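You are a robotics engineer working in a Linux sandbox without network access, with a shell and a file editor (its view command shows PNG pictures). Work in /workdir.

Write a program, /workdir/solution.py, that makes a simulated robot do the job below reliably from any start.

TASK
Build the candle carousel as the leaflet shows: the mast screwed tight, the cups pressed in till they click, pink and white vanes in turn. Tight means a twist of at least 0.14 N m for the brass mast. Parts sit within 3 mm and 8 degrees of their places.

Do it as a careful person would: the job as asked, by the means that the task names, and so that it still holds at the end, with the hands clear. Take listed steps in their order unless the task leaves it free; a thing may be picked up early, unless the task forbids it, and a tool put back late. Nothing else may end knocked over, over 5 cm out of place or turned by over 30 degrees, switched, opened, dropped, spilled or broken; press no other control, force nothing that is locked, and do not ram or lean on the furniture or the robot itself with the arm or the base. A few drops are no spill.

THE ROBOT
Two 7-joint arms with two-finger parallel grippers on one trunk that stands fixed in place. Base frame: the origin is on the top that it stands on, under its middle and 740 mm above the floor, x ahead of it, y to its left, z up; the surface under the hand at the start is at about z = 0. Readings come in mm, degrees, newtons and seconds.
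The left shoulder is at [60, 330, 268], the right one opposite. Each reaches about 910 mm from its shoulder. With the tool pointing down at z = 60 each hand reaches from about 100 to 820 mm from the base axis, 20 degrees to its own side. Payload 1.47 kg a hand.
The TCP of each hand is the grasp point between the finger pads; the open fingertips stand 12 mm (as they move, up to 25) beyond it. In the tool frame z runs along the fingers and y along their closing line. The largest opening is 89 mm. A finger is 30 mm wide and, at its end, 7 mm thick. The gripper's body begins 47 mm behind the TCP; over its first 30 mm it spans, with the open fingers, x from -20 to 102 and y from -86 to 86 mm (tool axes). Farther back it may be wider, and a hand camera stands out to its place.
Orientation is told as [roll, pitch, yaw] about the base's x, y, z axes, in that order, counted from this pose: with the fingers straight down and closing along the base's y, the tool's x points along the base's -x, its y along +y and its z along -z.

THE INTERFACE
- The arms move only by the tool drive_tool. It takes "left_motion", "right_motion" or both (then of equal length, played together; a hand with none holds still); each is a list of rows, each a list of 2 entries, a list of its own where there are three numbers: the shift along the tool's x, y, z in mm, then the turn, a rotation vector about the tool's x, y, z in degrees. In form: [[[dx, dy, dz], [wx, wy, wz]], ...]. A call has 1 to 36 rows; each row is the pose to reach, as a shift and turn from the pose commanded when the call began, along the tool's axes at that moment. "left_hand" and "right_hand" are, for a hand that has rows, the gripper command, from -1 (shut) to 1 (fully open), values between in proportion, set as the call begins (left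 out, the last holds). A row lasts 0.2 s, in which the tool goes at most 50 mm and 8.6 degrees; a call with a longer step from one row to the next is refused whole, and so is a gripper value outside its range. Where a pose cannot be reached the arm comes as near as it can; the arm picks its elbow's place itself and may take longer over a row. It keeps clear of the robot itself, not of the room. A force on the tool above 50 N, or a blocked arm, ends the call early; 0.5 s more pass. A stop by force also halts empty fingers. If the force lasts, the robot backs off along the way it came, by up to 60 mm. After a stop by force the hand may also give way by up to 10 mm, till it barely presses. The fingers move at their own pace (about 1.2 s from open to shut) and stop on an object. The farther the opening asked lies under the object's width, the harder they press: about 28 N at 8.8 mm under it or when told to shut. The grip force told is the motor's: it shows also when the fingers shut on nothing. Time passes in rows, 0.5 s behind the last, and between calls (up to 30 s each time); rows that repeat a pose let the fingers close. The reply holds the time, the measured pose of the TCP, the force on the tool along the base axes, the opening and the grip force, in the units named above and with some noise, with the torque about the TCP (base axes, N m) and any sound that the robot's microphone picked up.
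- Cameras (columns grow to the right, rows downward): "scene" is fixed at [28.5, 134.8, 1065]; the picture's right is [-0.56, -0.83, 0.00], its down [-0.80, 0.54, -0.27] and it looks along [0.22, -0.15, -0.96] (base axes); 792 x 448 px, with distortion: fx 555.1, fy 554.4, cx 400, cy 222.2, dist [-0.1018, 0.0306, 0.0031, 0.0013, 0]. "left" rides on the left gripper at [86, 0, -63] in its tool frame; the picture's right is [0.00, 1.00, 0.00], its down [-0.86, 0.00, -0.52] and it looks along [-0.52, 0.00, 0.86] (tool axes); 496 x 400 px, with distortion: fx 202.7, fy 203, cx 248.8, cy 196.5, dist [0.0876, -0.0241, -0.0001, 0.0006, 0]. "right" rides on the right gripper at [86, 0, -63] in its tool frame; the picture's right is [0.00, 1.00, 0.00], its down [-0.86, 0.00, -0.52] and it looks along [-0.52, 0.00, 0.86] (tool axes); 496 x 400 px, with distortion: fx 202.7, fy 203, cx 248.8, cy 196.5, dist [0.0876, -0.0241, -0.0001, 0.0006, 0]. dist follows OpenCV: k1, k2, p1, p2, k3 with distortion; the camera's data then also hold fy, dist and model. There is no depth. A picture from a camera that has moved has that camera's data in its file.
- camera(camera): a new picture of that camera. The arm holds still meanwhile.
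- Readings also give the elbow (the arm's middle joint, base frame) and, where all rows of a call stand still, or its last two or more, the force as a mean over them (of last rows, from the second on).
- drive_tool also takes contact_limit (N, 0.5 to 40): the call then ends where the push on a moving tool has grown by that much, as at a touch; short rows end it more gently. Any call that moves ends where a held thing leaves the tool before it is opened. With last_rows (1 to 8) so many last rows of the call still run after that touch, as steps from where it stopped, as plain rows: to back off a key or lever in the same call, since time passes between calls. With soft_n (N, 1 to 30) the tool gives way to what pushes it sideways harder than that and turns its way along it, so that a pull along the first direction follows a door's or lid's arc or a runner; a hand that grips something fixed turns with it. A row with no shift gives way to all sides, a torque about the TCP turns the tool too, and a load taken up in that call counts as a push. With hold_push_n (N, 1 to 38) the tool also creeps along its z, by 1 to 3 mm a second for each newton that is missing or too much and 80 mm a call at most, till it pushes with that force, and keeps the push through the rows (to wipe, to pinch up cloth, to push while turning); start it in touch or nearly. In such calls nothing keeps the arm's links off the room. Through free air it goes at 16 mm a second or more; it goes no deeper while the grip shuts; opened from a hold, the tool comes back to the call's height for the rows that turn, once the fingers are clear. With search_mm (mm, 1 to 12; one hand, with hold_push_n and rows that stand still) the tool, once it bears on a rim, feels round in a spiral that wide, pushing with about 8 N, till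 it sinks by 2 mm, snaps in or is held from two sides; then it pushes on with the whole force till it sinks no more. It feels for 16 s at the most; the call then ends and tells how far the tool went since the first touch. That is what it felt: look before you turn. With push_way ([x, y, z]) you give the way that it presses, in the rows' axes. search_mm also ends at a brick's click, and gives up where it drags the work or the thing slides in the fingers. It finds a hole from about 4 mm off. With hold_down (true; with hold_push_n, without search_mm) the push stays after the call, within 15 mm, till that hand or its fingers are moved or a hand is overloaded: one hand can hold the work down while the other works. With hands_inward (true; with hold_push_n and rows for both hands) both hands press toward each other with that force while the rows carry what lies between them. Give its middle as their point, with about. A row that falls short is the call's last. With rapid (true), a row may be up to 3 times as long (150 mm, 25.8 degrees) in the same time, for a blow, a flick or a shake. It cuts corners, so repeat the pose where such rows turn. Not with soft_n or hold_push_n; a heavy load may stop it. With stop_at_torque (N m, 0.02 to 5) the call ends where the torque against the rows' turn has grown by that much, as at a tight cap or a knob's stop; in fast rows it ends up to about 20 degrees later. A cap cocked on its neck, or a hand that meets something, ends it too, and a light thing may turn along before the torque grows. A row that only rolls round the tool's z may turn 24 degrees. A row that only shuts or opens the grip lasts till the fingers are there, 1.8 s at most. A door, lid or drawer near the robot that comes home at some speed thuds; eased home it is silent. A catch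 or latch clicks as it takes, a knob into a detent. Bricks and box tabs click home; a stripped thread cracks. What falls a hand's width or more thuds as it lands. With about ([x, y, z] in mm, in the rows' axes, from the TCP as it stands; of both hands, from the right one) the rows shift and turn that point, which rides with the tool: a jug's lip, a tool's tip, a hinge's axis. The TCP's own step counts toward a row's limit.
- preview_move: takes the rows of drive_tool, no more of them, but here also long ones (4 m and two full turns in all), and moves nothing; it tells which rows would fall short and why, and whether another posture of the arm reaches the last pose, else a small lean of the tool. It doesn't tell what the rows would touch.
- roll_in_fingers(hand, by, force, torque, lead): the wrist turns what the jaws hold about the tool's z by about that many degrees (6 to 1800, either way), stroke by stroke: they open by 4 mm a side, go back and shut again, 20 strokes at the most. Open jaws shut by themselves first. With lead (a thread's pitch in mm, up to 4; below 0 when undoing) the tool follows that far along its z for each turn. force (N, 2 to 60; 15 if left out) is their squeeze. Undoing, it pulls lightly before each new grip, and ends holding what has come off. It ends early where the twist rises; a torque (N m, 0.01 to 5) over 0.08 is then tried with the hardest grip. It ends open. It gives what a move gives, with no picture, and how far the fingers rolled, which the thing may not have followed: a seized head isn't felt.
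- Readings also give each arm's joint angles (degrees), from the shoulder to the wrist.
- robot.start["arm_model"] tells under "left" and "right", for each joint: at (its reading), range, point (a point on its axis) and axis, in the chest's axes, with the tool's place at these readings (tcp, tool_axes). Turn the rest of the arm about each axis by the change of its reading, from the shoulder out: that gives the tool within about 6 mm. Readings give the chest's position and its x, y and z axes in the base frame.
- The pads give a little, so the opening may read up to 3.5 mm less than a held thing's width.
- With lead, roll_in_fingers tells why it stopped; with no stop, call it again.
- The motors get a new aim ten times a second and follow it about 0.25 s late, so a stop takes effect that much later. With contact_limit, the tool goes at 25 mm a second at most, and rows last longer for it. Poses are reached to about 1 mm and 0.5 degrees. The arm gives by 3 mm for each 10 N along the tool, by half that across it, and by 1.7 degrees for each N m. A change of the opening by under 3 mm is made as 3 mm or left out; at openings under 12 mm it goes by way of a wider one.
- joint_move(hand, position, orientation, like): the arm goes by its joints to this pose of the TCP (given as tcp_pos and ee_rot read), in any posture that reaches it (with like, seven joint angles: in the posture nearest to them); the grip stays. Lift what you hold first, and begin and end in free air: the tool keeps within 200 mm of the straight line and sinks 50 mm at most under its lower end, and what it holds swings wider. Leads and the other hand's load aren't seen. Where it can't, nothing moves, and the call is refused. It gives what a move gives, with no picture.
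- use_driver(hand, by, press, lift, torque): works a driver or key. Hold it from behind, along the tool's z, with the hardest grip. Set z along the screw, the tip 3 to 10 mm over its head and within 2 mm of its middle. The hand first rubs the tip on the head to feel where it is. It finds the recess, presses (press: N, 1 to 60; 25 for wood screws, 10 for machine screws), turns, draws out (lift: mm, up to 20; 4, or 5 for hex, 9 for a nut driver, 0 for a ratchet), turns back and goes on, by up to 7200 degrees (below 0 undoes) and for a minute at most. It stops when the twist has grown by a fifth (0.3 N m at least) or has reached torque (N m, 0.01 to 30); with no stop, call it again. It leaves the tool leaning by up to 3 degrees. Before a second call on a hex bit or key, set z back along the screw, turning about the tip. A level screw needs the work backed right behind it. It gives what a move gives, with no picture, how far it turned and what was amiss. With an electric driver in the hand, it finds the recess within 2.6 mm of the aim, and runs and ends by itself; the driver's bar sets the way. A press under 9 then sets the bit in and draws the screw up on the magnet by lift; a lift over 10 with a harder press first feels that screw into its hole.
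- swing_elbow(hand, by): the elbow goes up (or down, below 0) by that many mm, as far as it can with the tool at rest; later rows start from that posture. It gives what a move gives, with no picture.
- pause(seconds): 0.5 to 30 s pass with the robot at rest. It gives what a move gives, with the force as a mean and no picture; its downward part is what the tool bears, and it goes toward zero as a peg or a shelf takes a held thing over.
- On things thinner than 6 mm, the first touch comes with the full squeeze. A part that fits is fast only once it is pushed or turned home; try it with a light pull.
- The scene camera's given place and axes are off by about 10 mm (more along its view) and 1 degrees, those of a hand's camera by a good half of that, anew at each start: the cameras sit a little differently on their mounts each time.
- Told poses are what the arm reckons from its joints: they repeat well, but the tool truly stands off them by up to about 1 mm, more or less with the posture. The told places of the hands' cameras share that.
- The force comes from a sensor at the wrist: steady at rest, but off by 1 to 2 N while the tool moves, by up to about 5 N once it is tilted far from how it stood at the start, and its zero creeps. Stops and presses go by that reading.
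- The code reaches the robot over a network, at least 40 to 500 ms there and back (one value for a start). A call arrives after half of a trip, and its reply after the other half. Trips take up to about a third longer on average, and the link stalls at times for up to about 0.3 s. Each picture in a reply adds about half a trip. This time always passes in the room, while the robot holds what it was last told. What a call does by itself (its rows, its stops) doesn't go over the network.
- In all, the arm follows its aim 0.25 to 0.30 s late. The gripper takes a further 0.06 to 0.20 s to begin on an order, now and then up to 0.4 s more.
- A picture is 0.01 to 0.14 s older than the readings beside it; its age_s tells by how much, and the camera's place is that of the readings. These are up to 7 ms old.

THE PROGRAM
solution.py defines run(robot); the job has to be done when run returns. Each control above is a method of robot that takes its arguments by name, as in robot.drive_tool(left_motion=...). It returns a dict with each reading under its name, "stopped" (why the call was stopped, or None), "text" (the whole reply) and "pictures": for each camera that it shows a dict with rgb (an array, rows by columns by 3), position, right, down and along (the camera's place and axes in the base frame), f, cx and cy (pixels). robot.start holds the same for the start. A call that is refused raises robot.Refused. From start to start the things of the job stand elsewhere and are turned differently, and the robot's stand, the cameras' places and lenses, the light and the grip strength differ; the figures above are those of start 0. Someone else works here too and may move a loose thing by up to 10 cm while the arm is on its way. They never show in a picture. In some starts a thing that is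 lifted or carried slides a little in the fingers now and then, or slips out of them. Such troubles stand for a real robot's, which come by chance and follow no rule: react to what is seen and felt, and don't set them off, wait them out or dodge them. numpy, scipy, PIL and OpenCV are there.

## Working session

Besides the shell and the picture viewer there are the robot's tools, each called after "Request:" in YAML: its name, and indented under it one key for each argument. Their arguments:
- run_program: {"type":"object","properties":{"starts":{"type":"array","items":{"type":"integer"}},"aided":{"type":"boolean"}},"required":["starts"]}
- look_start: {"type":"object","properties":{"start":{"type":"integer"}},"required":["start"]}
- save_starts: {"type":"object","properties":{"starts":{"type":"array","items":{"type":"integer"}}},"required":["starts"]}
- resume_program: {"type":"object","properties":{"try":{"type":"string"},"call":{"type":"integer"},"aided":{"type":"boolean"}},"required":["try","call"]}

Start 0 reads:
time_s: 0.0
left_tcp_pos: [382.0, 261.2, 308.3]
left_ee_rot: [0.0, 0.0, 0.0]
left_wrist_force: [0.0, 0.0, 0.0]
left_torque: [0.0, 0.0, 0.0]
left_finger_gap: 88.8
left_grasp_force: 0.0
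left_joint angles: [34.3, -31.0, -17.2, 130.9, -8.9, 79.1, -158.9]
left_elbow: [-20.1, 404.0, 545.0]
right_tcp_pos: [437.4, -151.5, 251.0]
right_ee_rot: [0.0, 0.0, 0.0]
right_wrist_force: [0.0, 0.0, 0.0]
right_torque: [0.0, 0.0, 0.0]
right_finger_gap: 88.8
right_grasp_force: 0.0
right_joint angles: [83.5, -18.7, -52.5, 124.2, -15.9, 68.2, -141.5]
right_elbow: [93.9, -398.1, 556.1]
chest position: [-0.0, 0.0, 268.2]
chest axes: [[1.0, 0.0004, 0.0], [-0.0004, 1.0, 0.0], [0.0, 0.0, 1.0]]
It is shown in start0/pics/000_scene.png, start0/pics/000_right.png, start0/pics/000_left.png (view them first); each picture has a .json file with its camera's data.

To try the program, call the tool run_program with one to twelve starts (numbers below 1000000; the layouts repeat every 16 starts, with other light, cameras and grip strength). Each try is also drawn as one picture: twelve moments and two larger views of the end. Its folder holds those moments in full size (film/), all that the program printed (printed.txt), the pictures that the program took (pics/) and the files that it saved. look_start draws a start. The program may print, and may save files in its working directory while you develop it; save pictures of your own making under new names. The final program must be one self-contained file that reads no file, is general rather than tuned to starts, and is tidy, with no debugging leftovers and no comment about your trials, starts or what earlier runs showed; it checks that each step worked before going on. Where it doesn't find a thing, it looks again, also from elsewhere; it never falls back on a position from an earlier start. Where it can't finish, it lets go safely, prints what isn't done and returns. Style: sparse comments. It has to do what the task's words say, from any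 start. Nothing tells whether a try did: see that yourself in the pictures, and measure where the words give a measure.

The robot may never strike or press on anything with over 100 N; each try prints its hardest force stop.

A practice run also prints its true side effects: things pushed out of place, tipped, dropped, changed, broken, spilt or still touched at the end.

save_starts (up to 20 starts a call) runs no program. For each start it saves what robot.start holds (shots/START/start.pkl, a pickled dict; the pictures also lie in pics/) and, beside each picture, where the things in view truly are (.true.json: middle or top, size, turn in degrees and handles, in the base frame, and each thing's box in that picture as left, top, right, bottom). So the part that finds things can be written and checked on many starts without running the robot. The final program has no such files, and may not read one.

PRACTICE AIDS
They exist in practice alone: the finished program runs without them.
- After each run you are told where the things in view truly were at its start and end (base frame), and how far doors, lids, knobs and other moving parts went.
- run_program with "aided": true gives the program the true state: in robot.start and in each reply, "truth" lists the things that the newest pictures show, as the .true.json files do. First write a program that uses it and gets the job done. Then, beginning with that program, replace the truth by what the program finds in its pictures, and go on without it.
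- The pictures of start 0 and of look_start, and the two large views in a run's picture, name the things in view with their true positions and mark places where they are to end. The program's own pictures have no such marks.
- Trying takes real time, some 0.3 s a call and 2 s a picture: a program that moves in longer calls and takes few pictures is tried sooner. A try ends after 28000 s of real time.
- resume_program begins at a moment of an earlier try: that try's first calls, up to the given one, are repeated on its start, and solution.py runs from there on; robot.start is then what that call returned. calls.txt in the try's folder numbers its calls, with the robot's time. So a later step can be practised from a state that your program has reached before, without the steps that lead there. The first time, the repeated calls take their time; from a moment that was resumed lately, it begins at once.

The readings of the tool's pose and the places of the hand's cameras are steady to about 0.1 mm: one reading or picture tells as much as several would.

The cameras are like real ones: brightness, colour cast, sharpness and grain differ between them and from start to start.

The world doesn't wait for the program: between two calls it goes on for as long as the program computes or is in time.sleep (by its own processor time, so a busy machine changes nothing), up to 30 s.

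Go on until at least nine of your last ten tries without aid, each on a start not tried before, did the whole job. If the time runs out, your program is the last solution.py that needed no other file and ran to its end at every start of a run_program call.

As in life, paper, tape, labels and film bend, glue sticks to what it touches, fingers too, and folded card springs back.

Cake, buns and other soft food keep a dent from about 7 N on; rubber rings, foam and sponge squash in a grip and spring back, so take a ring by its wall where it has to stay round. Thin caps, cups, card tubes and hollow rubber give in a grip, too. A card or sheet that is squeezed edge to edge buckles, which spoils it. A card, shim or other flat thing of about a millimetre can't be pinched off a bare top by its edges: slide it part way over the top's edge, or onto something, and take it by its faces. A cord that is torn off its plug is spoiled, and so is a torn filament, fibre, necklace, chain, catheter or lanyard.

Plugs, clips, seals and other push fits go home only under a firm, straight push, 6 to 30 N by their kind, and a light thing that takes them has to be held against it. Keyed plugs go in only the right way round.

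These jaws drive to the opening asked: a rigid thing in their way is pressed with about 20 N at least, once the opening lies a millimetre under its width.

```bash
cd /workdir; ls -laR . | head -50; cat start0/pics/*.json; nproc; free -g; python3 -c "import cv2, scipy, numpy; print(cv2.__version__, scipy.__version__, numpy.__version__)"; pip list 2>/dev/null
```

```text
.:
total 16
drwxr-xr-x  4 agent agent 4096 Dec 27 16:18 .
drwxr-xr-x 22 root  root  4096 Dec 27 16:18 ..
drwxr-xr-x  2 agent agent 4096 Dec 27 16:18 pics
drwxr-xr-x  3 agent agent 4096 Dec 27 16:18 start0

./pics:
total 8
drwxr-xr-x 2 agent agent 4096 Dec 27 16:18 .
drwxr-xr-x 4 agent agent 4096 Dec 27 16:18 ..

./start0:
total 12
drwxr-xr-x 3 agent agent 4096 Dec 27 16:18 .
drwxr-xr-x 4 agent agent 4096 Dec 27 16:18 ..
drwxr-xr-x 2 agent agent 4096 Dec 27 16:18 pics

./start0/pics:
total 1164
drwxr-xr-x 2 agent agent   4096 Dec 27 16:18 .
drwxr-xr-x 3 agent agent   4096 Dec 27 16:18 ..
-rw-r--r-- 1 agent agent    272 Jan  1  1970 000_left.json
-rw-r--r-- 1 agent agent 289326 Jan  1  1970 000_left.png
-rw-r--r-- 1 agent agent    271 Jan  1  1970 000_right.json
-rw-r--r-- 1 agent agent 305229 Jan  1  1970 000_right.png
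-rw-r--r-- 1 agent agent    271 Jan  1  1970 000_scene.json
-rw-r--r-- 1 agent agent 573390 Jan  1  1970 000_scene.png
{"position": [295.4, 261.6, 371.9], "right": [-0.0015, 1.0, -0.0012], "down": [0.8558, 0.002, 0.5174], "along": [0.5174, -0.0003, -0.8558], "f": 202.7, "cx": 248.8, "cy": 196.5, "fy": 203.0, "dist": [0.0876, -0.0241, -0.0001, 0.0006, 0], "model": "radial", "age_s": 0.099}{"position": [351.3, -151.9, 314.4], "right": [-0.0018, 1.0, -0.0011], "down": [0.8555, 0.0021, 0.5179], "along": [0.5179, -0.0, -0.8555], "f": 202.7, "cx": 248.8, "cy": 196.5, "fy": 203.0, "dist": [0.0876, -0.0241, -0.0001, 0.0006, 0], "model": "radial", "age_s": 0.084}{"position": [28.5, 134.8, 1065.0], "right": [-0.56, -0.8285, 0.0], "down": [-0.7979, 0.5394, -0.2691], "along": [0.223, -0.1507, -0.9631], "f": 555.1, "cx": 400.0, "cy": 222.2, "fy": 554.4, "dist": [-0.1018, 0.0306, 0.0031, 0.0013, 0], "model": "radial", "age_s": 0.101}2
               total        used        free      shared  buff/cache   available
Mem:               3           0           3           0           0           3
Swap:              0           0           0
4.12.0 1.16.1 2.3.5
```

View /workdir/start0/pics/000_scene.png

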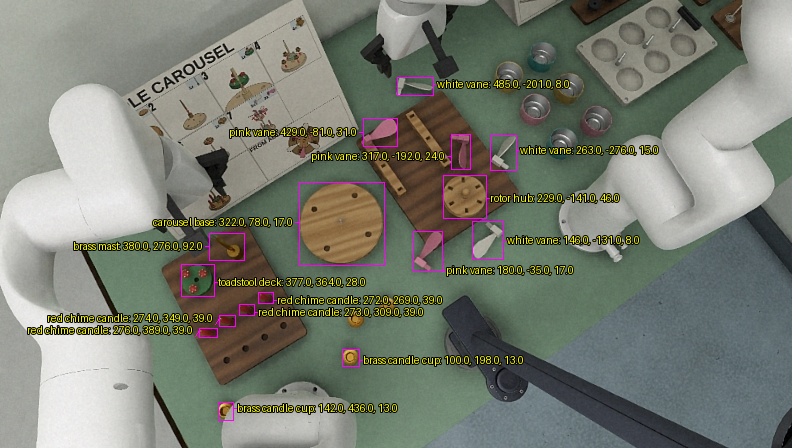

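View /workdir/start0/pics/000_right.png

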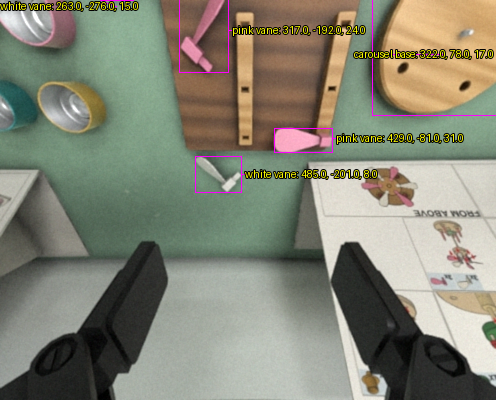

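View /workdir/start0/pics/000_left.png

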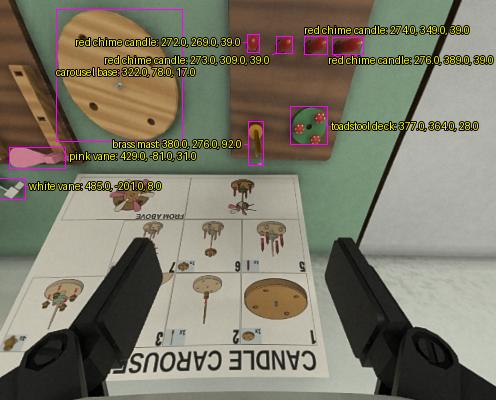

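Request:
save_starts:
  starts: [0,1,2,3,4,5,6,7,8,9,10,11,12,13,14,15]

```text
shots/0: start.pkl, pics/000_scene.true.json, pics/000_right.true.json, pics/000_left.true.json
shots/1: start.pkl, pics/000_scene.true.json, pics/000_right.true.json, pics/000_left.true.json
shots/2: start.pkl, pics/000_scene.true.json, pics/000_right.true.json, pics/000_left.true.json
shots/3: start.pkl, pics/000_scene.true.json, pics/000_right.true.json, pics/000_left.true.json
shots/4: start.pkl, pics/000_scene.true.json, pics/000_right.true.json, pics/000_left.true.json
shots/5: start.pkl, pics/000_scene.true.json, pics/000_right.true.json, pics/000_left.true.json
shots/6: start.pkl, pics/000_scene.true.json, pics/000_right.true.json, pics/000_left.true.json
shots/7: start.pkl, pics/000_scene.true.json, pics/000_right.true.json, pics/000_left.true.json
shots/8: start.pkl, pics/000_scene.true.json, pics/000_right.true.json, pics/000_left.true.json
shots/9: start.pkl, pics/000_scene.true.json, pics/000_right.true.json, pics/000_left.true.json
shots/10: start.pkl, pics/000_scene.true.json, pics/000_right.true.json, pics/000_left.true.json
shots/11: start.pkl, pics/000_scene.true.json, pics/000_right.true.json, pics/000_left.true.json
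shots/12: start.pkl, pics/000_scene.true.json, pics/000_right.true.json, pics/000_left.true.json
shots/13: start.pkl, pics/000_scene.true.json, pics/000_right.true.json, pics/000_left.true.json
shots/14: start.pkl, pics/000_scene.true.json, pics/000_right.true.json, pics/000_left.true.json
shots/15: start.pkl, pics/000_scene.true.json, pics/000_right.true.json, pics/000_left.true.json
```

```bash
cd /workdir; ls -la shots/0 shots/0/pics; cat shots/0/pics/000_scene.true.json; echo; python3 -c "
import pickle
d=pickle.load(open('shots/0/start.pkl','rb'))
for k,v in d.items():
    if k=='pictures':
        for c,p in v.items(): print(c,{a:(b if a!='rgb' else b.shape) for a,b in p.items()})
    else: print(k,':',v)
"
```

```text
shots/0:
total 2220
drwxr-xr-x  3 agent agent    4096 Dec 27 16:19 .
drwxr-xr-x 18 agent agent    4096 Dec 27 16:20 ..
drwxr-xr-x  2 agent agent    4096 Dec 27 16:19 pics
-rw-r--r--  1 agent agent 2259788 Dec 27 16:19 start.pkl

shots/0/pics:
total 1188
drwxr-xr-x 2 agent agent   4096 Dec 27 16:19 .
drwxr-xr-x 3 agent agent   4096 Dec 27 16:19 ..
-rw-r--r-- 1 agent agent    272 Jan  1  1970 000_left.json
-rw-r--r-- 1 agent agent 285792 Jan  1  1970 000_left.png
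-rw-r--r-- 1 agent agent   2511 Jan  1  1970 000_left.true.json
-rw-r--r-- 1 agent agent    271 Jan  1  1970 000_right.json
-rw-r--r-- 1 agent agent 315485 Jan  1  1970 000_right.png
-rw-r--r-- 1 agent agent   2407 Jan  1  1970 000_right.true.json
-rw-r--r-- 1 agent agent    271 Jan  1  1970 000_scene.json
-rw-r--r-- 1 agent agent 575838 Jan  1  1970 000_scene.png
-rw-r--r-- 1 agent agent   2727 Jan  1  1970 000_scene.true.json
{"time_s": 0.0, "things": [{"name": "carousel base", "centre": [322.0, 78.0, 17.0], "size": [160.0, 160.0, 33.0], "yaw": -104.0, "tilt": 0, "foot_top_z": [0.0, 33.0], "box": [299, 182, 384, 265]}, {"name": "toadstool deck", "centre": [377.0, 364.0, 28.0], "size": [58.0, 58.0, 32.0], "yaw": -92.0, "tilt": 0, "foot_top_z": [12.0, 44.0], "box": [181, 264, 214, 296]}, {"name": "red chime candle", "centre": [276.0, 389.0, 39.0], "size": [13.0, 13.0, 73.0], "yaw": -92.0, "tilt": 0, "foot_top_z": [2.0, 75.0], "box": [199, 328, 217, 337]}, {"name": "red chime candle", "centre": [274.0, 349.0, 39.0], "size": [13.0, 13.0, 73.0], "yaw": -92.0, "tilt": 0, "foot_top_z": [2.0, 75.0], "box": [219, 315, 235, 326]}, {"name": "red chime candle", "centre": [273.0, 309.0, 39.0], "size": [13.0, 13.0, 73.0], "yaw": -92.0, "tilt": 0, "foot_top_z": [2.0, 75.0], "box": [239, 304, 254, 315]}, {"name": "red chime candle", "centre": [272.0, 269.0, 39.0], "size": [13.0, 13.0, 73.0], "yaw": -92.0, "tilt": 0, "foot_top_z": [2.0, 75.0], "box": [258, 292, 273, 303]}, {"name": "rotor hub", "centre": [229.0, -141.0, 46.0], "size": [80.0, 80.0, 68.0], "yaw": -90.0, "tilt": 0, "foot_top_z": [12.0, 80.0], "box": [443, 175, 486, 218]}, {"name": "pink vane", "centre": [429.0, -81.0, 31.0], "size": [72.0, 29.0, 37.0], "yaw": -90.0, "tilt": 2, "foot_top_z": [12.0, 51.0], "box": [363, 118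, 397, 146]}, {"name": "white vane", "centre": [146.0, -131.0, 8.0], "size": [72.0, 29.0, 37.0], "yaw": 101.0, "tilt": 73, "foot_top_z": [-12.0, 29.0], "box": [472, 221, 503, 259]}, {"name": "pink vane", "centre": [180.0, -35.0, 17.0], "size": [72.0, 29.0, 37.0], "yaw": -72.0, "tilt": 72, "foot_top_z": [-12.0, 45.0], "box": [413, 231, 442, 271]}, {"name": "white vane", "centre": [263.0, -276.0, 15.0], "size": [72.0, 29.0, 37.0], "yaw": -69.0, "tilt": 88, "foot_top_z": [-2.0, 33.0], "box": [490, 135, 516, 170]}, {"name": "pink vane", "centre": [317.0, -192.0, 24.0], "size": [72.0, 29.0, 37.0], "yaw": 138.0, "tilt": 90, "foot_top_z": [4.0, 44.0], "box": [451, 134, 470, 169]}, {"name": "white vane", "centre": [485.0, -201.0, 8.0], "size": [72.0, 29.0, 37.0], "yaw": -138.0, "tilt": 73, "foot_top_z": [-12.0, 29.0], "box": [397, 77, 433, 95]}, {"name": "brass mast", "centre": [380.0, 276.0, 92.0], "size": [24.0, 24.0, 160.0], "yaw": -92.0, "tilt": 0, "foot_top_z": [12.0, 172.0], "box": [209, 233, 244, 260]}, {"name": "brass candle cup", "centre": [100.0, 198.0, 13.0], "size": [30.0, 30.0, 26.0], "yaw": -85.0, "tilt": 0, "foot_top_z": [0.0, 26.0], "box": [342, 349, 359, 366]}, {"name": "brass candle cup", "centre": [142.0, 436.0, 13.0], "size": [30.0, 30.0, 26.0], "yaw": 97.0, "tilt": 0, "foot_top_z": [0.0, 26.0], "box": [218, 402, 233, 420]}]}
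stopped : None
text : time_s: 0.0
left_tcp_pos: [382.0, 261.2, 308.3]
left_ee_rot: [0.0, 0.0, 0.0]
left_wrist_force: [0.0, 0.0, 0.0]
left_torque: [0.0, 0.0, 0.0]
left_finger_gap: 88.8
left_grasp_force: 0.0
left_joint angles: [34.3, -31.0, -17.2, 130.9, -8.9, 79.1, -158.9]
left_elbow: [-20.1, 404.0, 545.0]
right_tcp_pos: [437.4, -151.5, 251.0]
right_ee_rot: [0.0, 0.0, 0.0]
right_wrist_force: [0.0, 0.0, 0.0]
right_torque: [0.0, 0.0, 0.0]
right_finger_gap: 88.8
right_grasp_force: 0.0
right_joint angles: [83.5, -18.7, -52.5, 124.2, -15.9, 68.2, -141.5]
right_elbow: [93.9, -398.1, 556.1]
chest position: [-0.0, 0.0, 268.2]
chest axes: [[1.0, 0.0004, 0.0], [-0.0004, 1.0, 0.0], [0.0, 0.0, 1.0]]
time_s : 0.0
left_tcp_pos : [382.0, 261.2, 308.3]
left_ee_rot : [0.0, 0.0, 0.0]
left_wrist_force : [0.0, 0.0, 0.0]
left_torque : [0.0, 0.0, 0.0]
left_finger_gap : 88.8
left_grasp_force : 0.0
left_joint angles : [34.3, -31.0, -17.2, 130.9, -8.9, 79.1, -158.9]
left_elbow : [-20.1, 404.0, 545.0]
right_tcp_pos : [437.4, -151.5, 251.0]
right_ee_rot : [0.0, 0.0, 0.0]
right_wrist_force : [0.0, 0.0, 0.0]
right_torque : [0.0, 0.0, 0.0]
right_finger_gap : 88.8
right_grasp_force : 0.0
right_joint angles : [83.5, -18.7, -52.5, 124.2, -15.9, 68.2, -141.5]
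right_elbow : [93.9, -398.1, 556.1]
chest position : [-0.0, 0.0, 268.2]
chest axes : [[1.0, 0.0004, 0.0], [-0.0004, 1.0, 0.0], [0.0, 0.0, 1.0]]
scene {'position': array([  28.5,  134.8, 1065. ]), 'right': array([-0.56  , -0.8285,  0.    ]), 'down': array([-0.7979,  0.5394, -0.2691]), 'along': array([ 0.223 , -0.1507, -0.9631]), 'f': 555.1, 'cx': 400.0, 'cy': 222.2, 'fy': 554.4, 'dist': array([-0.1018,  0.0306,  0.0031,  0.0013,  0.    ]), 'model': 'radial', 'age_s': 0.101, 'rgb': (448, 792, 3)}
right {'position': array([ 351.3, -151.9,  314.4]), 'right': array([-0.0018,  1.    , -0.0011]), 'down': array([0.8555, 0.0021, 0.5179]), 'along': array([ 0.5179, -0.    , -0.8555]), 'f': 202.7, 'cx': 248.8, 'cy': 196.5, 'fy': 203.0, 'dist': array([ 0.0876, -0.0241, -0.0001,  0.0006,  0.    ]), 'model': 'radial', 'age_s': 0.084, 'rgb': (400, 496, 3)}
left {'position': array([295.4, 261.6, 371.9]), 'right': array([-0.0015,  1.    , -0.0012]), 'down': array([0.8558, 0.002 , 0.5174]), 'along': array([ 5.174e-01, -3.000e-04, -8.558e-01]), 'f': 202.7, 'cx': 248.8, 'cy': 196.5, 'fy': 203.0, 'dist': array([ 0.0876, -0.0241, -0.0001,  0.0006,  0.    ]), 'model': 'radial', 'age_s': 0.099, 'rgb': (400, 496, 3)}
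arm_model : {'left': {'at': [34.34, -30.99, -17.24, 130.91, -8.95, 79.06, -158.86], 'range': [[-175.0, 175.0], [-116.0, 118.0], [-175.0, 175.0], [-3.0, 181.0], [-175.0, 175.0], [-95.0, 178.0], [-175.0, 175.0]], 'point': [[60.0, 330.0, 0.0], [60.0, 330.0, 0.0], [-64.6, 415.1, 251.2], [-20.3, 403.7, 277.0], [311.2, 288.4, 287.2], [311.2, 288.4, 287.2], [382.1, 261.0, 190.2]], 'axis': [[0.0, 0.0, -1.0], [0.564, 0.8258, 0.0], [0.4252, -0.2904, -0.8572], [0.3288, 0.932, -0.1527], [-0.9157, 0.3542, 0.1898], [0.3607, 0.9327, 0.0], [-0.0001, 0.0, 1.0]], 'slides': [False, False, False, False, False, False, False], 'tcp': [382.1, 261.0, 40.4], 'tool_axes': [[-1.0, 0.0001, -0.0001], [0.0001, 1.0, 0.0], [0.0001, 0.0, -1.0]]}, 'right': {'at': [83.49, -18.66, -52.49, 124.18, -15.88, 68.19, -141.48], 'range': [[-175.0, 175.0], [-116.0, 118.0], [-175.0, 175.0], [-3.0, 181.0], [-175.0, 175.0], [-95.0, 178.0], [-175.0, 175.0]], 'point': [[60.0, -330.0, 0.0], [60.0, -330.0, 0.0], [49.4, -423.2, 277.6], [94.2, -397.8, 287.9], [377.8, -199.0, 230.0], [377.8, -199.0, 230.0], [437.3, -151.7, 133.0]], 'axis': [[0.0, 0.0, 1.0], [-0.9936, 0.1133, 0.0], [-0.0363, -0.3179, 0.9474], [-0.5198, 0.8157, 0.2538], [0.7265, 0.5784, -0.3711], [-0.623, 0.7823, -0.0002], [0.0005, 0.0001, -1.0]], 'slides': [False, False, False, False, False, False, False], 'tcp': [437.4, -151.6, -16.8], 'tool_axes': [[-1.0, -0.0002, -0.0005], [-0.0002, 1.0, 0.0001], [0.0005, 0.0001, -1.0]]}}
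```

```bash
cd /workdir; mkdir -p v; cat > mont.py <<'E'
import sys, cv2, numpy as np
def mont(files, out, cols, scale=1.0):
    ims=[cv2.imread(f) if isinstance(f,str) else f for f in files]
    ims=[cv2.resize(i,None,fx=scale,fy=scale,interpolation=cv2.INTER_CUBIC if scale>1 else cv2.INTER_AREA) for i in ims]
    h=max(i.shape[0] for i in ims); w=max(i.shape[1] for i in ims)
    rows=(len(ims)+cols-1)//cols
    M=np.zeros((rows*h,cols*w,3),np.uint8)
    for k,i in enumerate(ims):
        M[k//cols*h:k//cols*h+i.shape[0],k%cols*w:k%cols*w+i.shape[1]]=i
    cv2.imwrite(out,M)
if __name__=='__main__':
    mont(sys.argv[4:],sys.argv[1],int(sys.argv[2]),float(sys.argv[3]))
E
python3 mont.py v/a.png 2 1 shots/{0,1,2,3,4,5}/pics/000_scene.png
python3 mont.py v/b.png 2 1 shots/{6,7,8,9,10,11}/pics/000_scene.png
python3 mont.py v/c.png 2 1 shots/{12,13,14,15}/pics/000_scene.png

```

```text
(no output)
```

View /workdir/v/a.png

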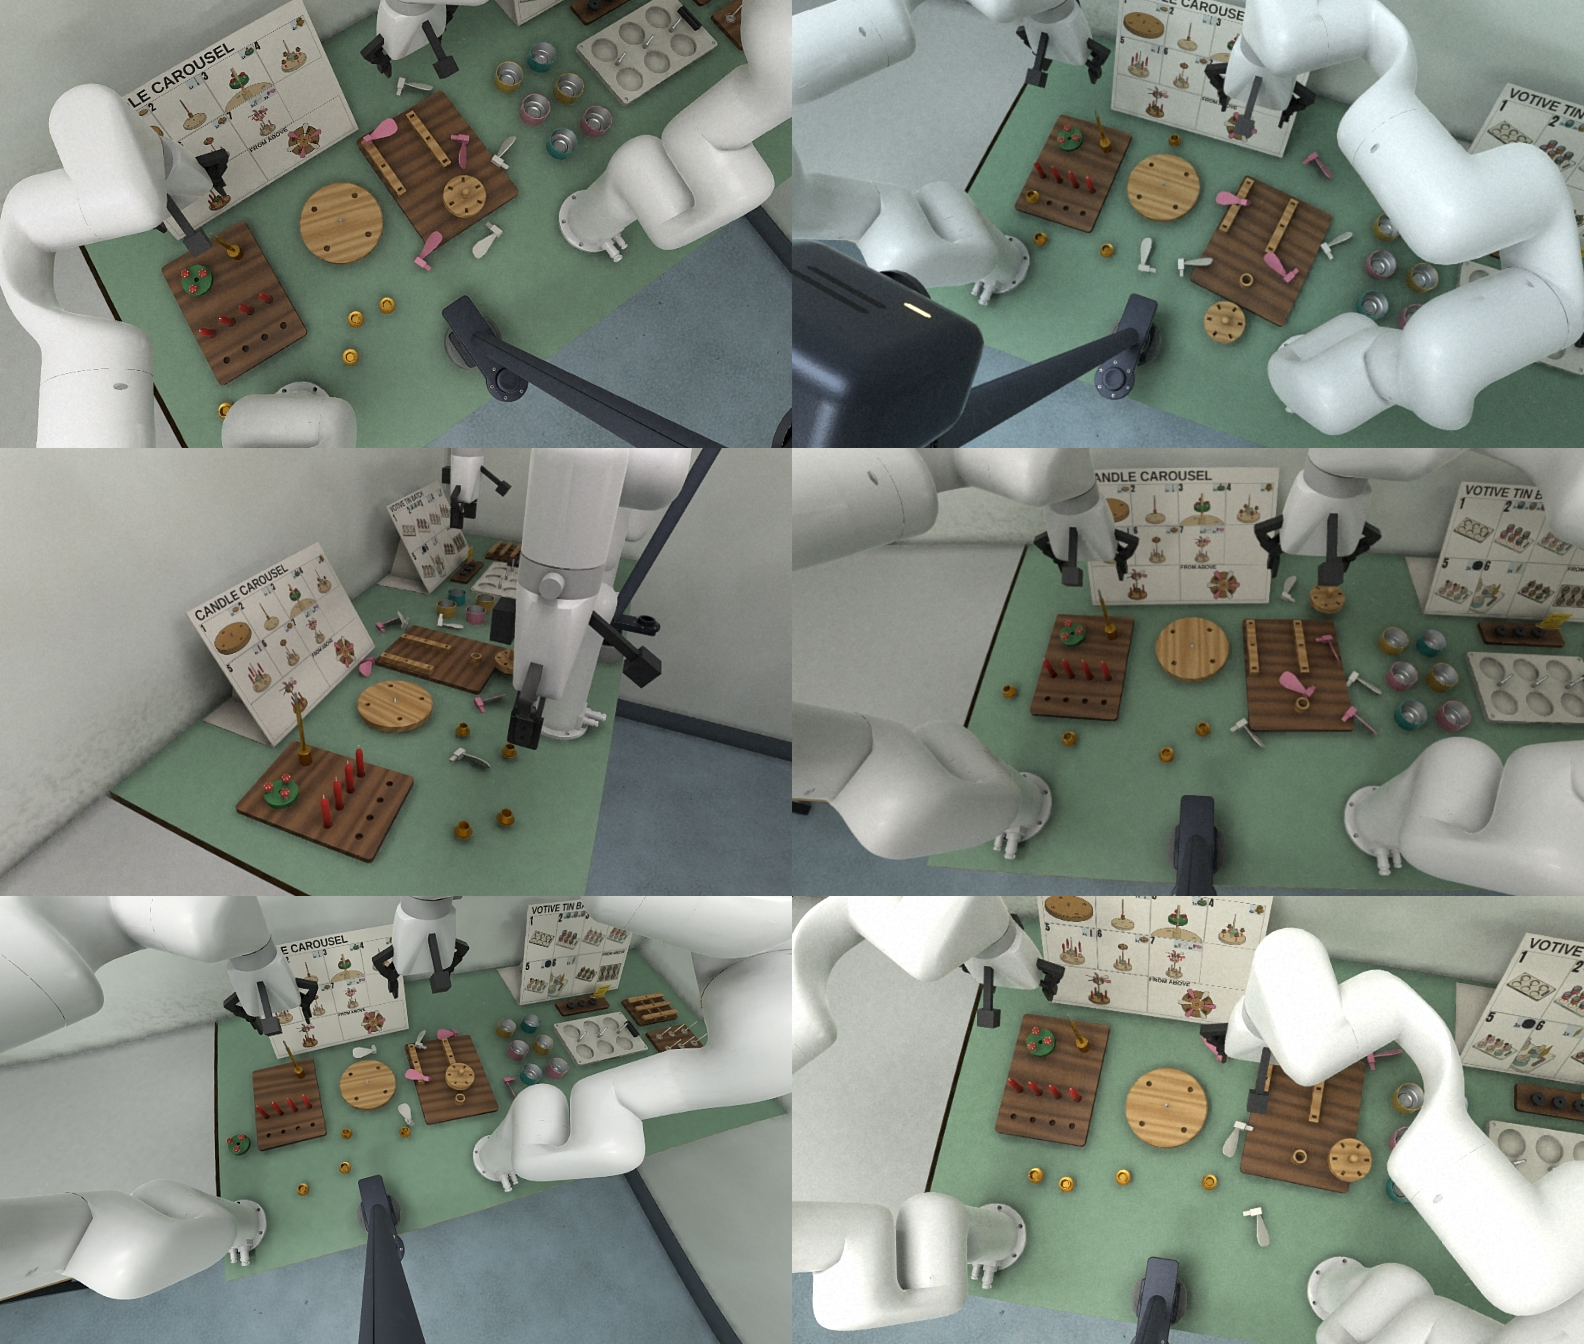

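View /workdir/v/b.png

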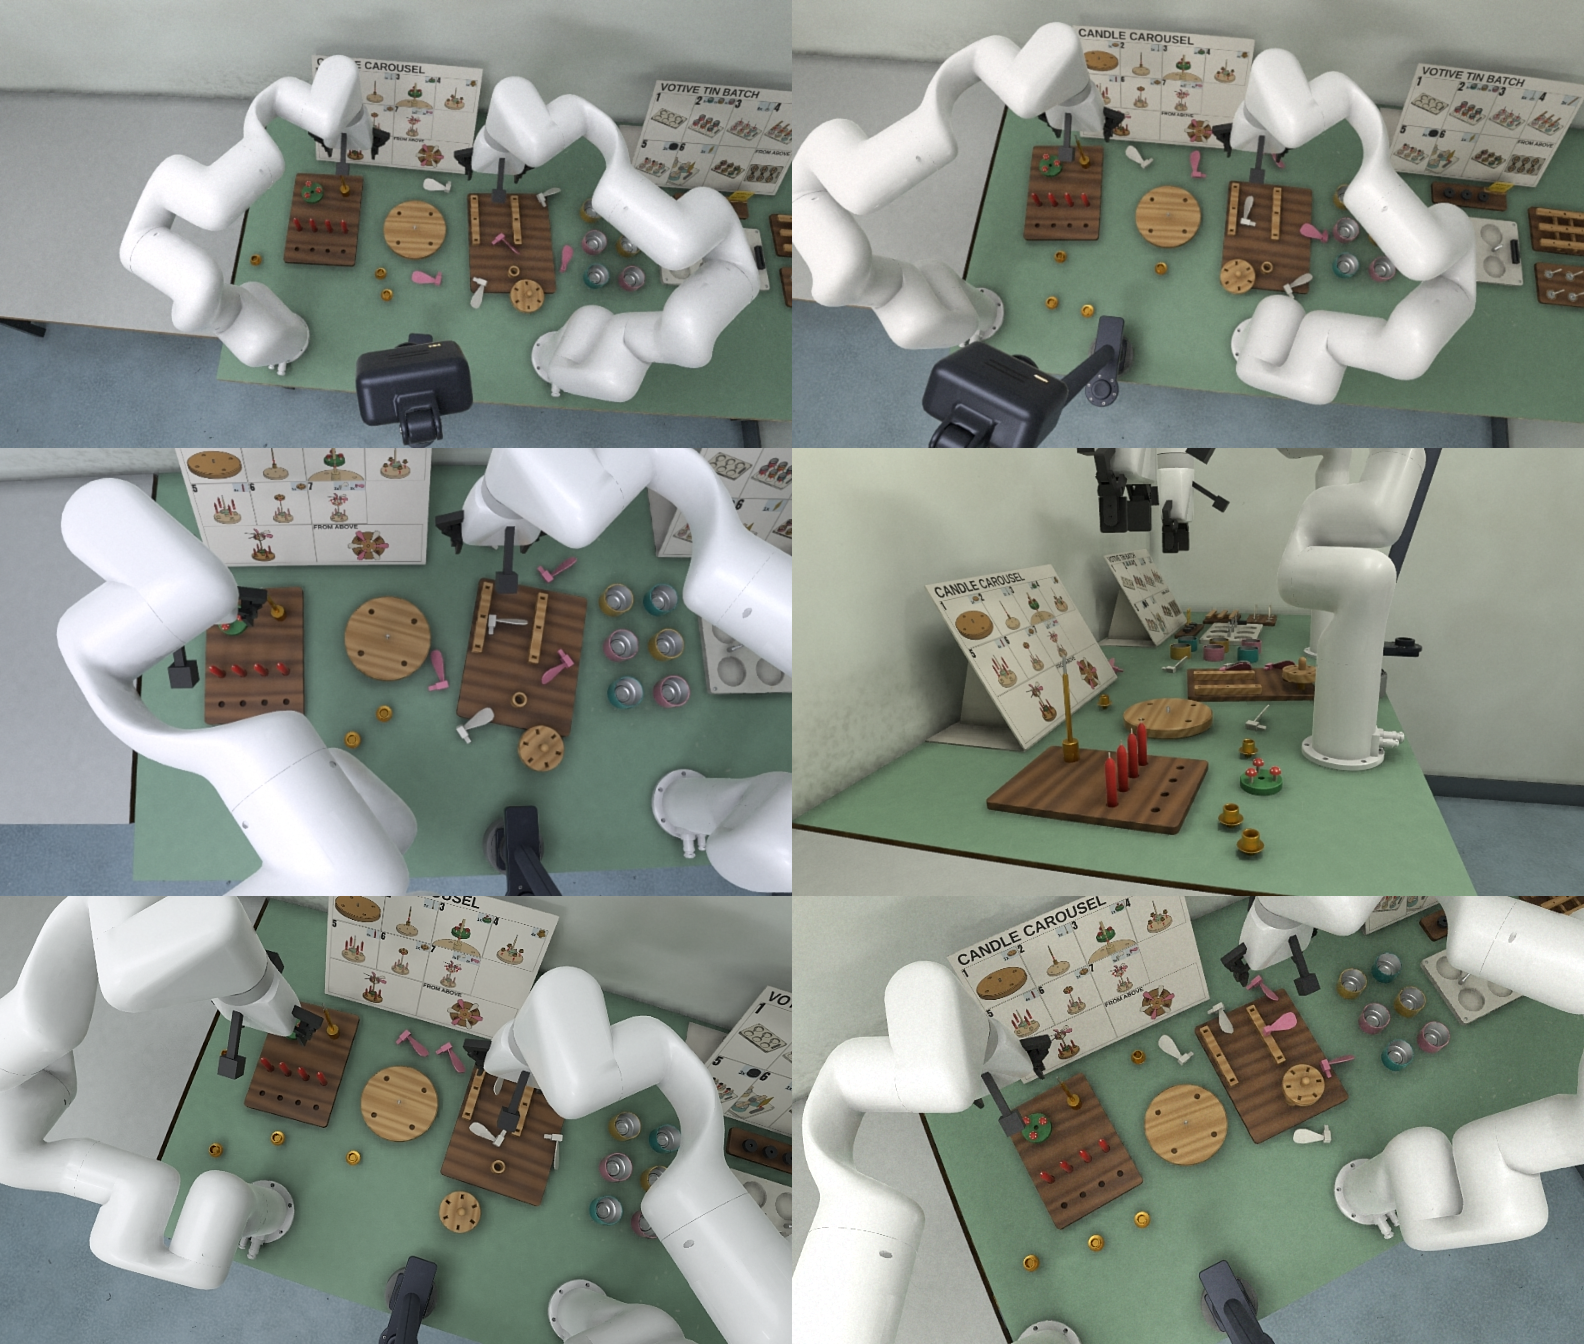

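View /workdir/v/c.png

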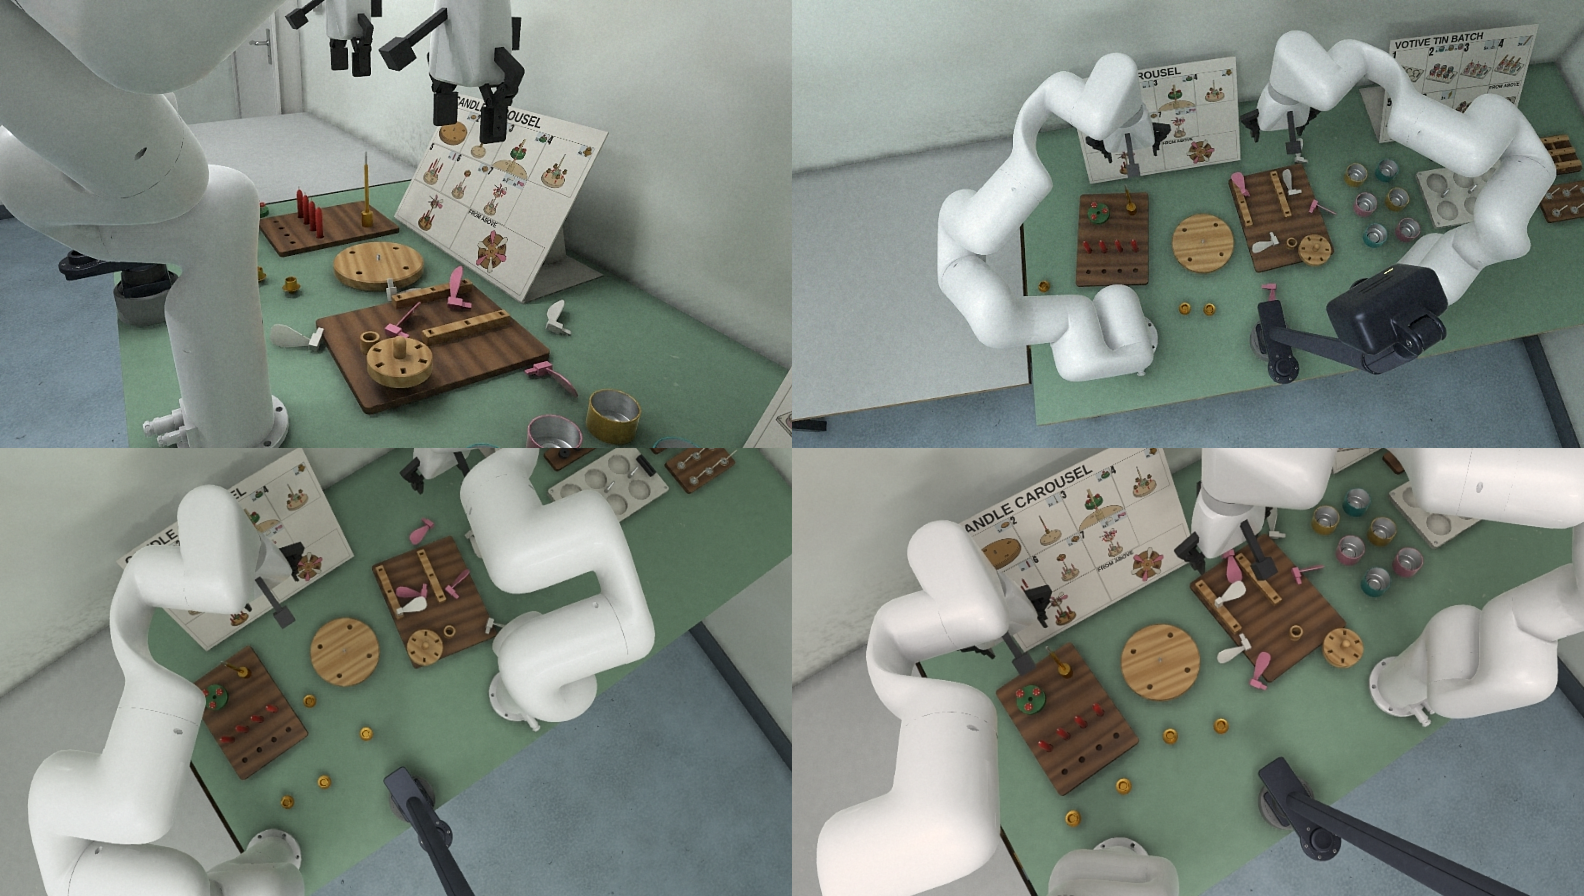

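```bash
cd /workdir; cat > tab.py <<'E'
import json,glob,pickle
for s in range(16):
    T={}
    for f in glob.glob(f'shots/{s}/pics/*.true.json'):
        for t in json.load(open(f))['things']:
            T[(t['name'],tuple(t['centre']))]=t
    d=pickle.load(open(f'shots/{s}/start.pkl','rb'))
    print('==',s,d['left_tcp_pos'],d['right_tcp_pos'],d['left_ee_rot'],d['right_ee_rot'],d['chest position'])
    by={}
    for k in sorted(T):
        t=T[k]
        if 'candle'==t['name'][-6:]: by.setdefault('cand',[]).append('(%d,%d)'%tuple(t['centre'][:2]));continue
        by.setdefault(t['name'],[]).append('(%d,%d,%d y%d t%d)'%(*t['centre'],t['yaw'],t['tilt']))
    for k,v in by.items(): print('  ',k,' '.join(v))
E
python3 tab.py
```

```text
== 0 [382.0, 261.2, 308.3] [437.4, -151.5, 251.0] [0.0, 0.0, 0.0] [0.0, 0.0, 0.0] [-0.0, 0.0, 268.2]
   brass candle cup (100,198,13 y-85 t0) (142,436,13 y97 t0)
   brass mast (380,276,92 y-92 t0)
   carousel base (322,78,17 y-104 t0)
   pink vane (180,-35,17 y-72 t72) (317,-192,24 y138 t90) (429,-81,31 y-90 t2)
   cand (272,269) (273,309) (274,349) (276,389)
   rotor hub (229,-141,46 y-90 t0)
   toadstool deck (377,364,28 y-92 t0)
   white vane (146,-131,8 y101 t73) (263,-276,15 y-69 t88) (485,-201,8 y-138 t73)
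== 1 [391.3, 247.1, 280.2] [380.4, -94.7, 322.1] [0.0, 0.0, 0.0] [0.0, 0.0, -0.1] [-0.1, -0.1, 267.9]
   brass candle cup (220,325,16 y-90 t0) (454,76,13 y-39 t0)
   brass mast (384,217,92 y-90 t0)
   carousel base (334,61,17 y-88 t0)
   pink vane (241,-229,24 y60 t90) (351,-95,19 y87 t33) (493,-254,8 y-130 t73)
   cand (276,206) (276,246) (276,286) (276,326)
   rotor hub (89,-153,34 y99 t0)
   toadstool deck (378,304,28 y-90 t0)
   white vane (178,37,8 y11 t73) (182,-63,18 y-75 t79) (327,-337,11 y-45 t88)
== 2 [68.3, 730.4, 313.3] [389.2, 44.4, 310.0] [0.0, 0.0, 0.0] [0.0, 0.0, 0.0] [0.1, 0.1, 267.9]
   brass candle cup (88,635,13 y-96 t0) (124,479,13 y172 t0)
   brass mast (456,666,92 y-87 t0)
   carousel base (383,442,17 y-9 t0)
   pink vane (199,338,8 y-134 t73) (520,335,8 y100 t73) (558,118,9 y-123 t76)
   cand (342,770) (345,730) (347,690) (349,651)
   rotor hub (195,199,34 y134 t0)
   toadstool deck (445,754,28 y-87 t0)
   white vane (183,534,12 y162 t90) (407,38,15 y-160 t137) (532,83,21 y-55 t154)
== 3 [420.3, 193.9, 245.3] [361.5, -150.0, 327.4] [0.0, 0.0, 0.0] [0.0, 0.0, 0.1] [0.1, 0.1, 268.2]
   brass candle cup (225,-6,13 y-47 t0) (291,405,13 y56 t0)
   brass mast (440,204,92 y-92 t0)
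   carousel base (413,22,17 y-175 t0)
   pink vane (244,-320,16 y-134 t90) (331,-201,20 y52 t73) (416,-275,24 y-169 t90)
   cand (331,197) (333,237) (334,277) (335,317)
   rotor hub (553,-287,34 y104 t0)
   toadstool deck (436,292,28 y-92 t0)
   white vane (213,-95,12 y-144 t90) (333,-344,8 y-128 t73) (598,-212,8 y-21 t73)
== 4 [380.3, 93.6, 295.2] [348.9, -177.5, 347.9] [0.0, 0.0, 0.0] [-0.1, 0.0, 0.0] [0.2, 0.1, 268.0]
   brass candle cup (189,-117,13 y-2 t0) (225,33,13 y110 t0)
   brass mast (439,127,92 y-90 t0)
   carousel base (357,-55,17 y-90 t0)
   pink vane (241,-461,12 y177 t90) (342,-201,22 y49 t40) (477,-332,16 y92 t69)
   cand (331,117) (331,157) (331,197) (331,237)
   rotor hub (298,-306,46 y75 t0)
   toadstool deck (272,320,16 y-57 t0)
   white vane (241,-132,15 y6 t149) (470,-255,15 y-32 t80) (482,-71,8 y86 t73)
== 5 [454.2, 284.8, 272.6] [379.5, -97.3, 307.4] [0.0, 0.0, 0.0] [0.0, 0.0, 0.1] [0.1, 0.1, 267.9]
   brass candle cup (208,105,13 y-72 t0) (224,-59,13 y83 t0)
   brass mast (457,231,92 y-91 t0)
   carousel base (357,45,17 y-90 t0)
   pink vane (498,-173,31 y-93 t2) (506,-37,8 y38 t73) (528,-379,12 y-72 t90)
   cand (349,222) (349,262) (350,302) (350,342)
   rotor hub (300,-313,46 y96 t0)
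   toadstool deck (452,319,28 y-91 t0)
   white vane (152,-158,8 y-162 t73) (313,-103,14 y166 t109) (578,-304,8 y17 t73)
== 6 [427.2, 178.2, 286.0] [370.2, -125.4, 324.2] [0.0, 0.0, 0.1] [-0.1, 0.1, 0.1] [-0.1, -0.0, 268.2]
   brass candle cup (182,89,13 y166 t0) (248,432,13 y147 t0)
   brass mast (452,223,92 y-89 t0)
   carousel base (362,33,17 y-87 t0)
   pink vane (241,-6,8 y82 t73) (312,-355,18 y-17 t177) (326,-202,24 y-136 t90)
   cand (342,331) (343,291) (344,211) (344,251)
   rotor hub (199,-251,34 y-175 t0)
   toadstool deck (444,311,28 y-89 t0)
   white vane (205,-128,14 y161 t72) (483,-320,14 y-56 t73) (501,-19,8 y79 t73)
== 7 [384.0, 76.5, 347.5] [384.9, -257.4, 333.0] [0.0, 0.0, 0.0] [0.0, -0.1, 0.0] [-0.4, 0.1, 268.2]
   brass candle cup (95,72,13 y86 t0) (105,158,13 y-154 t0)
   brass mast (466,137,92 y-84 t0)
   carousel base (348,-89,17 y-85 t0)
   pink vane (350,-451,17 y74 t72) (500,-150,8 y6 t73) (537,-338,8 y-145 t73)
   cand (347,235) (352,195) (356,156) (360,116)
   rotor hub (206,-267,46 y-51 t0)
   toadstool deck (451,224,28 y-84 t0)
   white vane (205,-418,21 y-58 t80) (380,-290,24 y-9 t90) (510,5,8 y52 t73)
== 8 [334.0, 432.6, 351.8] [458.6, 58.7, 272.4] [0.0, 0.0, 0.0] [0.0, 0.0, -0.1] [-0.2, -0.2, 268.0]
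   brass candle cup (177,462,13 y-155 t0) (192,279,13 y-85 t0)
   brass mast (429,414,92 y-89 t0)
   carousel base (380,212,17 y-105 t0)
   pink vane (317,127,12 y13 t90) (319,-93,24 y123 t90) (522,-120,12 y-55 t90)
   cand (318,521) (319,481) (320,441) (321,401)
   rotor hub (168,-57,34 y-48 t0)
   toadstool deck (421,502,28 y-89 t0)
   white vane (212,51,17 y-62 t72) (397,-13,24 y-98 t90) (596,-8,8 y-34 t73)
== 9 [344.0, 486.9, 352.3] [389.0, 48.0, 305.9] [0.0, -0.1, 0.0] [0.0, -0.1, 0.0] [-0.1, 0.0, 268.0]
   brass candle cup (174,619,13 y-93 t0) (203,368,13 y-64 t0)
   brass mast (456,453,92 y-92 t0)
   carousel base (359,253,17 y-84 t0)
   pink vane (178,-90,24 y160 t90) (277,-42,24 y179 t90) (583,-83,8 y-63 t73)
   cand (348,446) (349,486) (350,526) (351,566)
   rotor hub (127,37,46 y60 t0)
   toadstool deck (176,459,16 y48 t0)
   white vane (191,228,12 y-111 t90) (282,-115,12 y156 t90) (433,-110,12 y-111 t90)
== 10 [336.7, 318.1, 351.8] [389.7, -37.4, 287.1] [0.0, 0.0, 0.0] [0.1, 0.0, 0.1] [-0.1, 0.1, 268.1]
   brass candle cup (146,469,13 y-163 t0) (345,522,13 y-34 t0)
   brass mast (458,314,92 y-88 t0)
   carousel base (354,135,17 y-91 t0)
   pink vane (477,59,8 y-136 t73) (481,146,8 y-122 t73) (510,-151,17 y174 t72)
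   cand (346,420) (347,380) (349,340) (350,300)
   rotor hub (177,-45,34 y-172 t0)
   toadstool deck (448,402,28 y-88 t0)
   white vane (351,-195,16 y-168 t90) (353,-56,24 y76 t90) (467,-43,24 y172 t90)
== 11 [436.2, 153.1, 297.9] [449.3, -288.0, 268.7] [-0.1, 0.0, 0.1] [0.0, 0.0, 0.1] [0.2, -0.1, 268.1]
   brass candle cup (203,168,13 y102 t0) (204,74,13 y79 t0)
   brass mast (464,94,92 y-86 t0)
   carousel base (331,-81,17 y-94 t0)
   pink vane (302,-410,16 y-98 t86) (424,-337,31 y-90 t2) (514,-350,17 y-177 t72)
   cand (350,197) (352,157) (355,117) (357,77)
   rotor hub (292,-313,46 y74 t0)
   toadstool deck (453,181,28 y-86 t0)
   white vane (208,-292,8 y60 t73) (485,-135,8 y17 t73) (496,-240,15 y167 t65)
== 12 [386.5, 67.5, 346.5] [368.4, -323.2, 323.0] [0.0, 0.0, 0.1] [0.0, 0.0, 0.0] [0.1, -0.1, 268.1]
   brass candle cup (178,10,13 y-125 t0) (218,-52,13 y-138 t0)
   brass mast (439,127,92 y-90 t0)
   carousel base (381,-48,17 y-105 t0)
   pink vane (333,-251,24 y25 t90) (435,-438,12 y-98 t90) (442,-219,35 y51 t83)
   cand (331,117) (331,157) (331,197) (331,237)
   rotor hub (263,-354,46 y-110 t0)
   toadstool deck (254,329,16 y-50 t0)
   white vane (182,-195,16 y142 t105) (384,-150,15 y1 t149) (551,-329,8 y42 t73)
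== 13 [387.1, 253.5, 334.4] [386.4, -63.3, 328.0] [0.0, -0.2, 0.1] [0.0, 0.0, -0.1] [0.0, -0.2, 268.0]
   brass candle cup (100,132,13 y117 t0) (228,533,13 y-143 t0)
   brass mast (396,286,92 y-98 t0)
   carousel base (275,117,17 y90 t0)
   pink vane (105,-19,8 y165 t73) (308,-212,16 y-126 t90) (419,-15,24 y10 t33)
   cand (287,291) (293,330) (298,370) (304,410)
   rotor hub (196,-154,46 y-103 t0)
   toadstool deck (402,374,28 y-98 t0)
   white vane (248,-36,24 y101 t90) (404,-150,24 y1 t90) (502,-203,8 y-14 t73)
== 14 [463.1, -2.0, 306.8] [504.8, -392.5, 255.6] [0.0, 0.0, 0.1] [0.0, 0.0, 0.1] [0.1, -0.0, 268.1]
   brass candle cup (136,143,13 y109 t0) (308,74,13 y176 t0)
   brass mast (444,164,92 y-88 t0)
   carousel base (360,-55,17 y-89 t0)
   pink vane (345,-371,24 y-78 t90) (396,-266,24 y50 t90) (518,-369,8 y101 t73)
   cand (333,271) (334,231) (336,191) (337,151)
   rotor hub (261,-210,46 y-157 t0)
   toadstool deck (436,251,28 y-88 t0)
   white vane (202,-387,16 y-140 t90) (357,-238,31 y-101 t2) (409,-471,15 y-177 t149)
== 15 [457.9, 252.6, 250.4] [379.8, -95.1, 299.3] [0.0, 0.0, 0.1] [0.0, 0.0, 0.1] [-0.1, 0.0, 267.9]
   brass candle cup (186,22,13 y123 t0) (188,352,13 y132 t0)
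   brass mast (444,224,92 y-86 t0)
   carousel base (362,52,17 y-97 t0)
   pink vane (233,-112,17 y-56 t72) (361,-320,15 y-104 t85) (463,-183,13 y159 t33)
   cand (329,327) (332,287) (334,247) (337,207)
   rotor hub (185,-269,34 y19 t0)
   toadstool deck (432,312,28 y-86 t0)
   white vane (309,-85,16 y82 t90) (401,-141,31 y-86 t2) (502,-335,11 y-34 t87)
```

Request:
look_start:
  start: 2

```text
time_s: 0.0
left_tcp_pos: [68.3, 730.4, 313.3]
left_ee_rot: [0.0, 0.0, 0.0]
left_wrist_force: [0.0, 0.0, 0.0]
left_torque: [0.0, 0.0, 0.0]
left_finger_gap: 88.8
left_grasp_force: 0.0
left_joint angles: [-86.7, -15.3, -1.8, 118.7, -0.5, 76.6, 91.6]
left_elbow: [57.0, 303.1, 564.0]
right_tcp_pos: [389.2, 44.4, 310.0]
right_ee_rot: [0.0, 0.0, 0.0]
right_wrist_force: [0.0, 0.0, 0.0]
right_torque: [0.0, 0.0, 0.0]
right_finger_gap: 88.8
right_grasp_force: 0.1
right_joint angles: [44.0, 3.7, 4.9, 99.1, -0.3, 77.2, -131.1]
right_elbow: [108.0, -277.0, 557.1]
chest position: [0.1, 0.1, 267.9]
chest axes: [[1.0, 0.0004, 0.0], [-0.0004, 1.0, 0.0], [0.0, 0.0, 1.0]]
pictures: runs/002_start2/pics/000_scene.png, runs/002_start2/pics/000_right.png, runs/002_start2/pics/000_left.png
```

View /workdir/runs/002_start2/pics/000_scene.png

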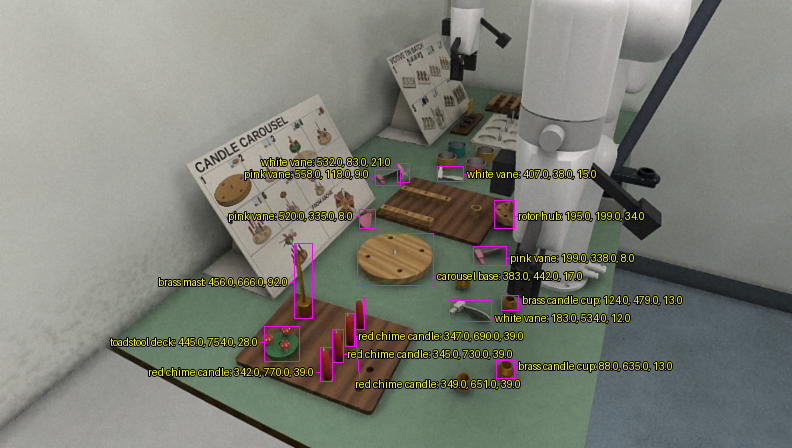

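```bash
cd /workdir; cat > solution.py <<'E'
import numpy as np
from scipy.spatial.transform import Rotation as Rot
import cv2
R0=np.diag([-1.,1,-1])
def Rof(e): return Rot.from_euler('xyz',e,degrees=True).as_matrix()@R0
def run(robot):
    st={'s':robot.start}
    def go(h,p,e):
        s=st['s']
        p0=np.array(s[h+'_tcp_pos']);Ra=Rof(s[h+'_ee_rot']);Rb=Rof(e)
        d=Ra.T@(np.array(p)-p0); w=Rot.from_matrix(Ra.T@Rb).as_rotvec(degrees=True)
        n=int(max(np.linalg.norm(d)/30,np.linalg.norm(w)/6))+1
        rows=[[list(d*k/n),list(w*k/n)] for k in range(1,n+1)]
        s=robot.drive_tool(**{h+'_motion':rows}); st['s']=s
        print(s['text'],list(s['pictures']),list(s))
    def shot(h,n):
        r=robot.camera(camera=h); print(r['text'],list(r['pictures']))
    go('right',[400,-250,300],[0,0,0])
    go('left',[480,200,260],[0,-20,0]);shot('left',1)
    go('left',[540,200,230],[0,-20,0]);shot('left',1)
    go('left',[540,100,230],[0,-20,0]);shot('left',1)
    go('left',[540,20,230],[0,-20,0]);shot('left',1)
    go('left',[470,20,150],[0,-20,0]);shot('left',1)
    go('left',[470,100,150],[0,-20,0]);shot('left',1)
    go('left',[470,180,150],[0,-20,0]);shot('left',1)
    go('left',[420,150,300],[0,0,0]);
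E
```

```text
(no output)
```

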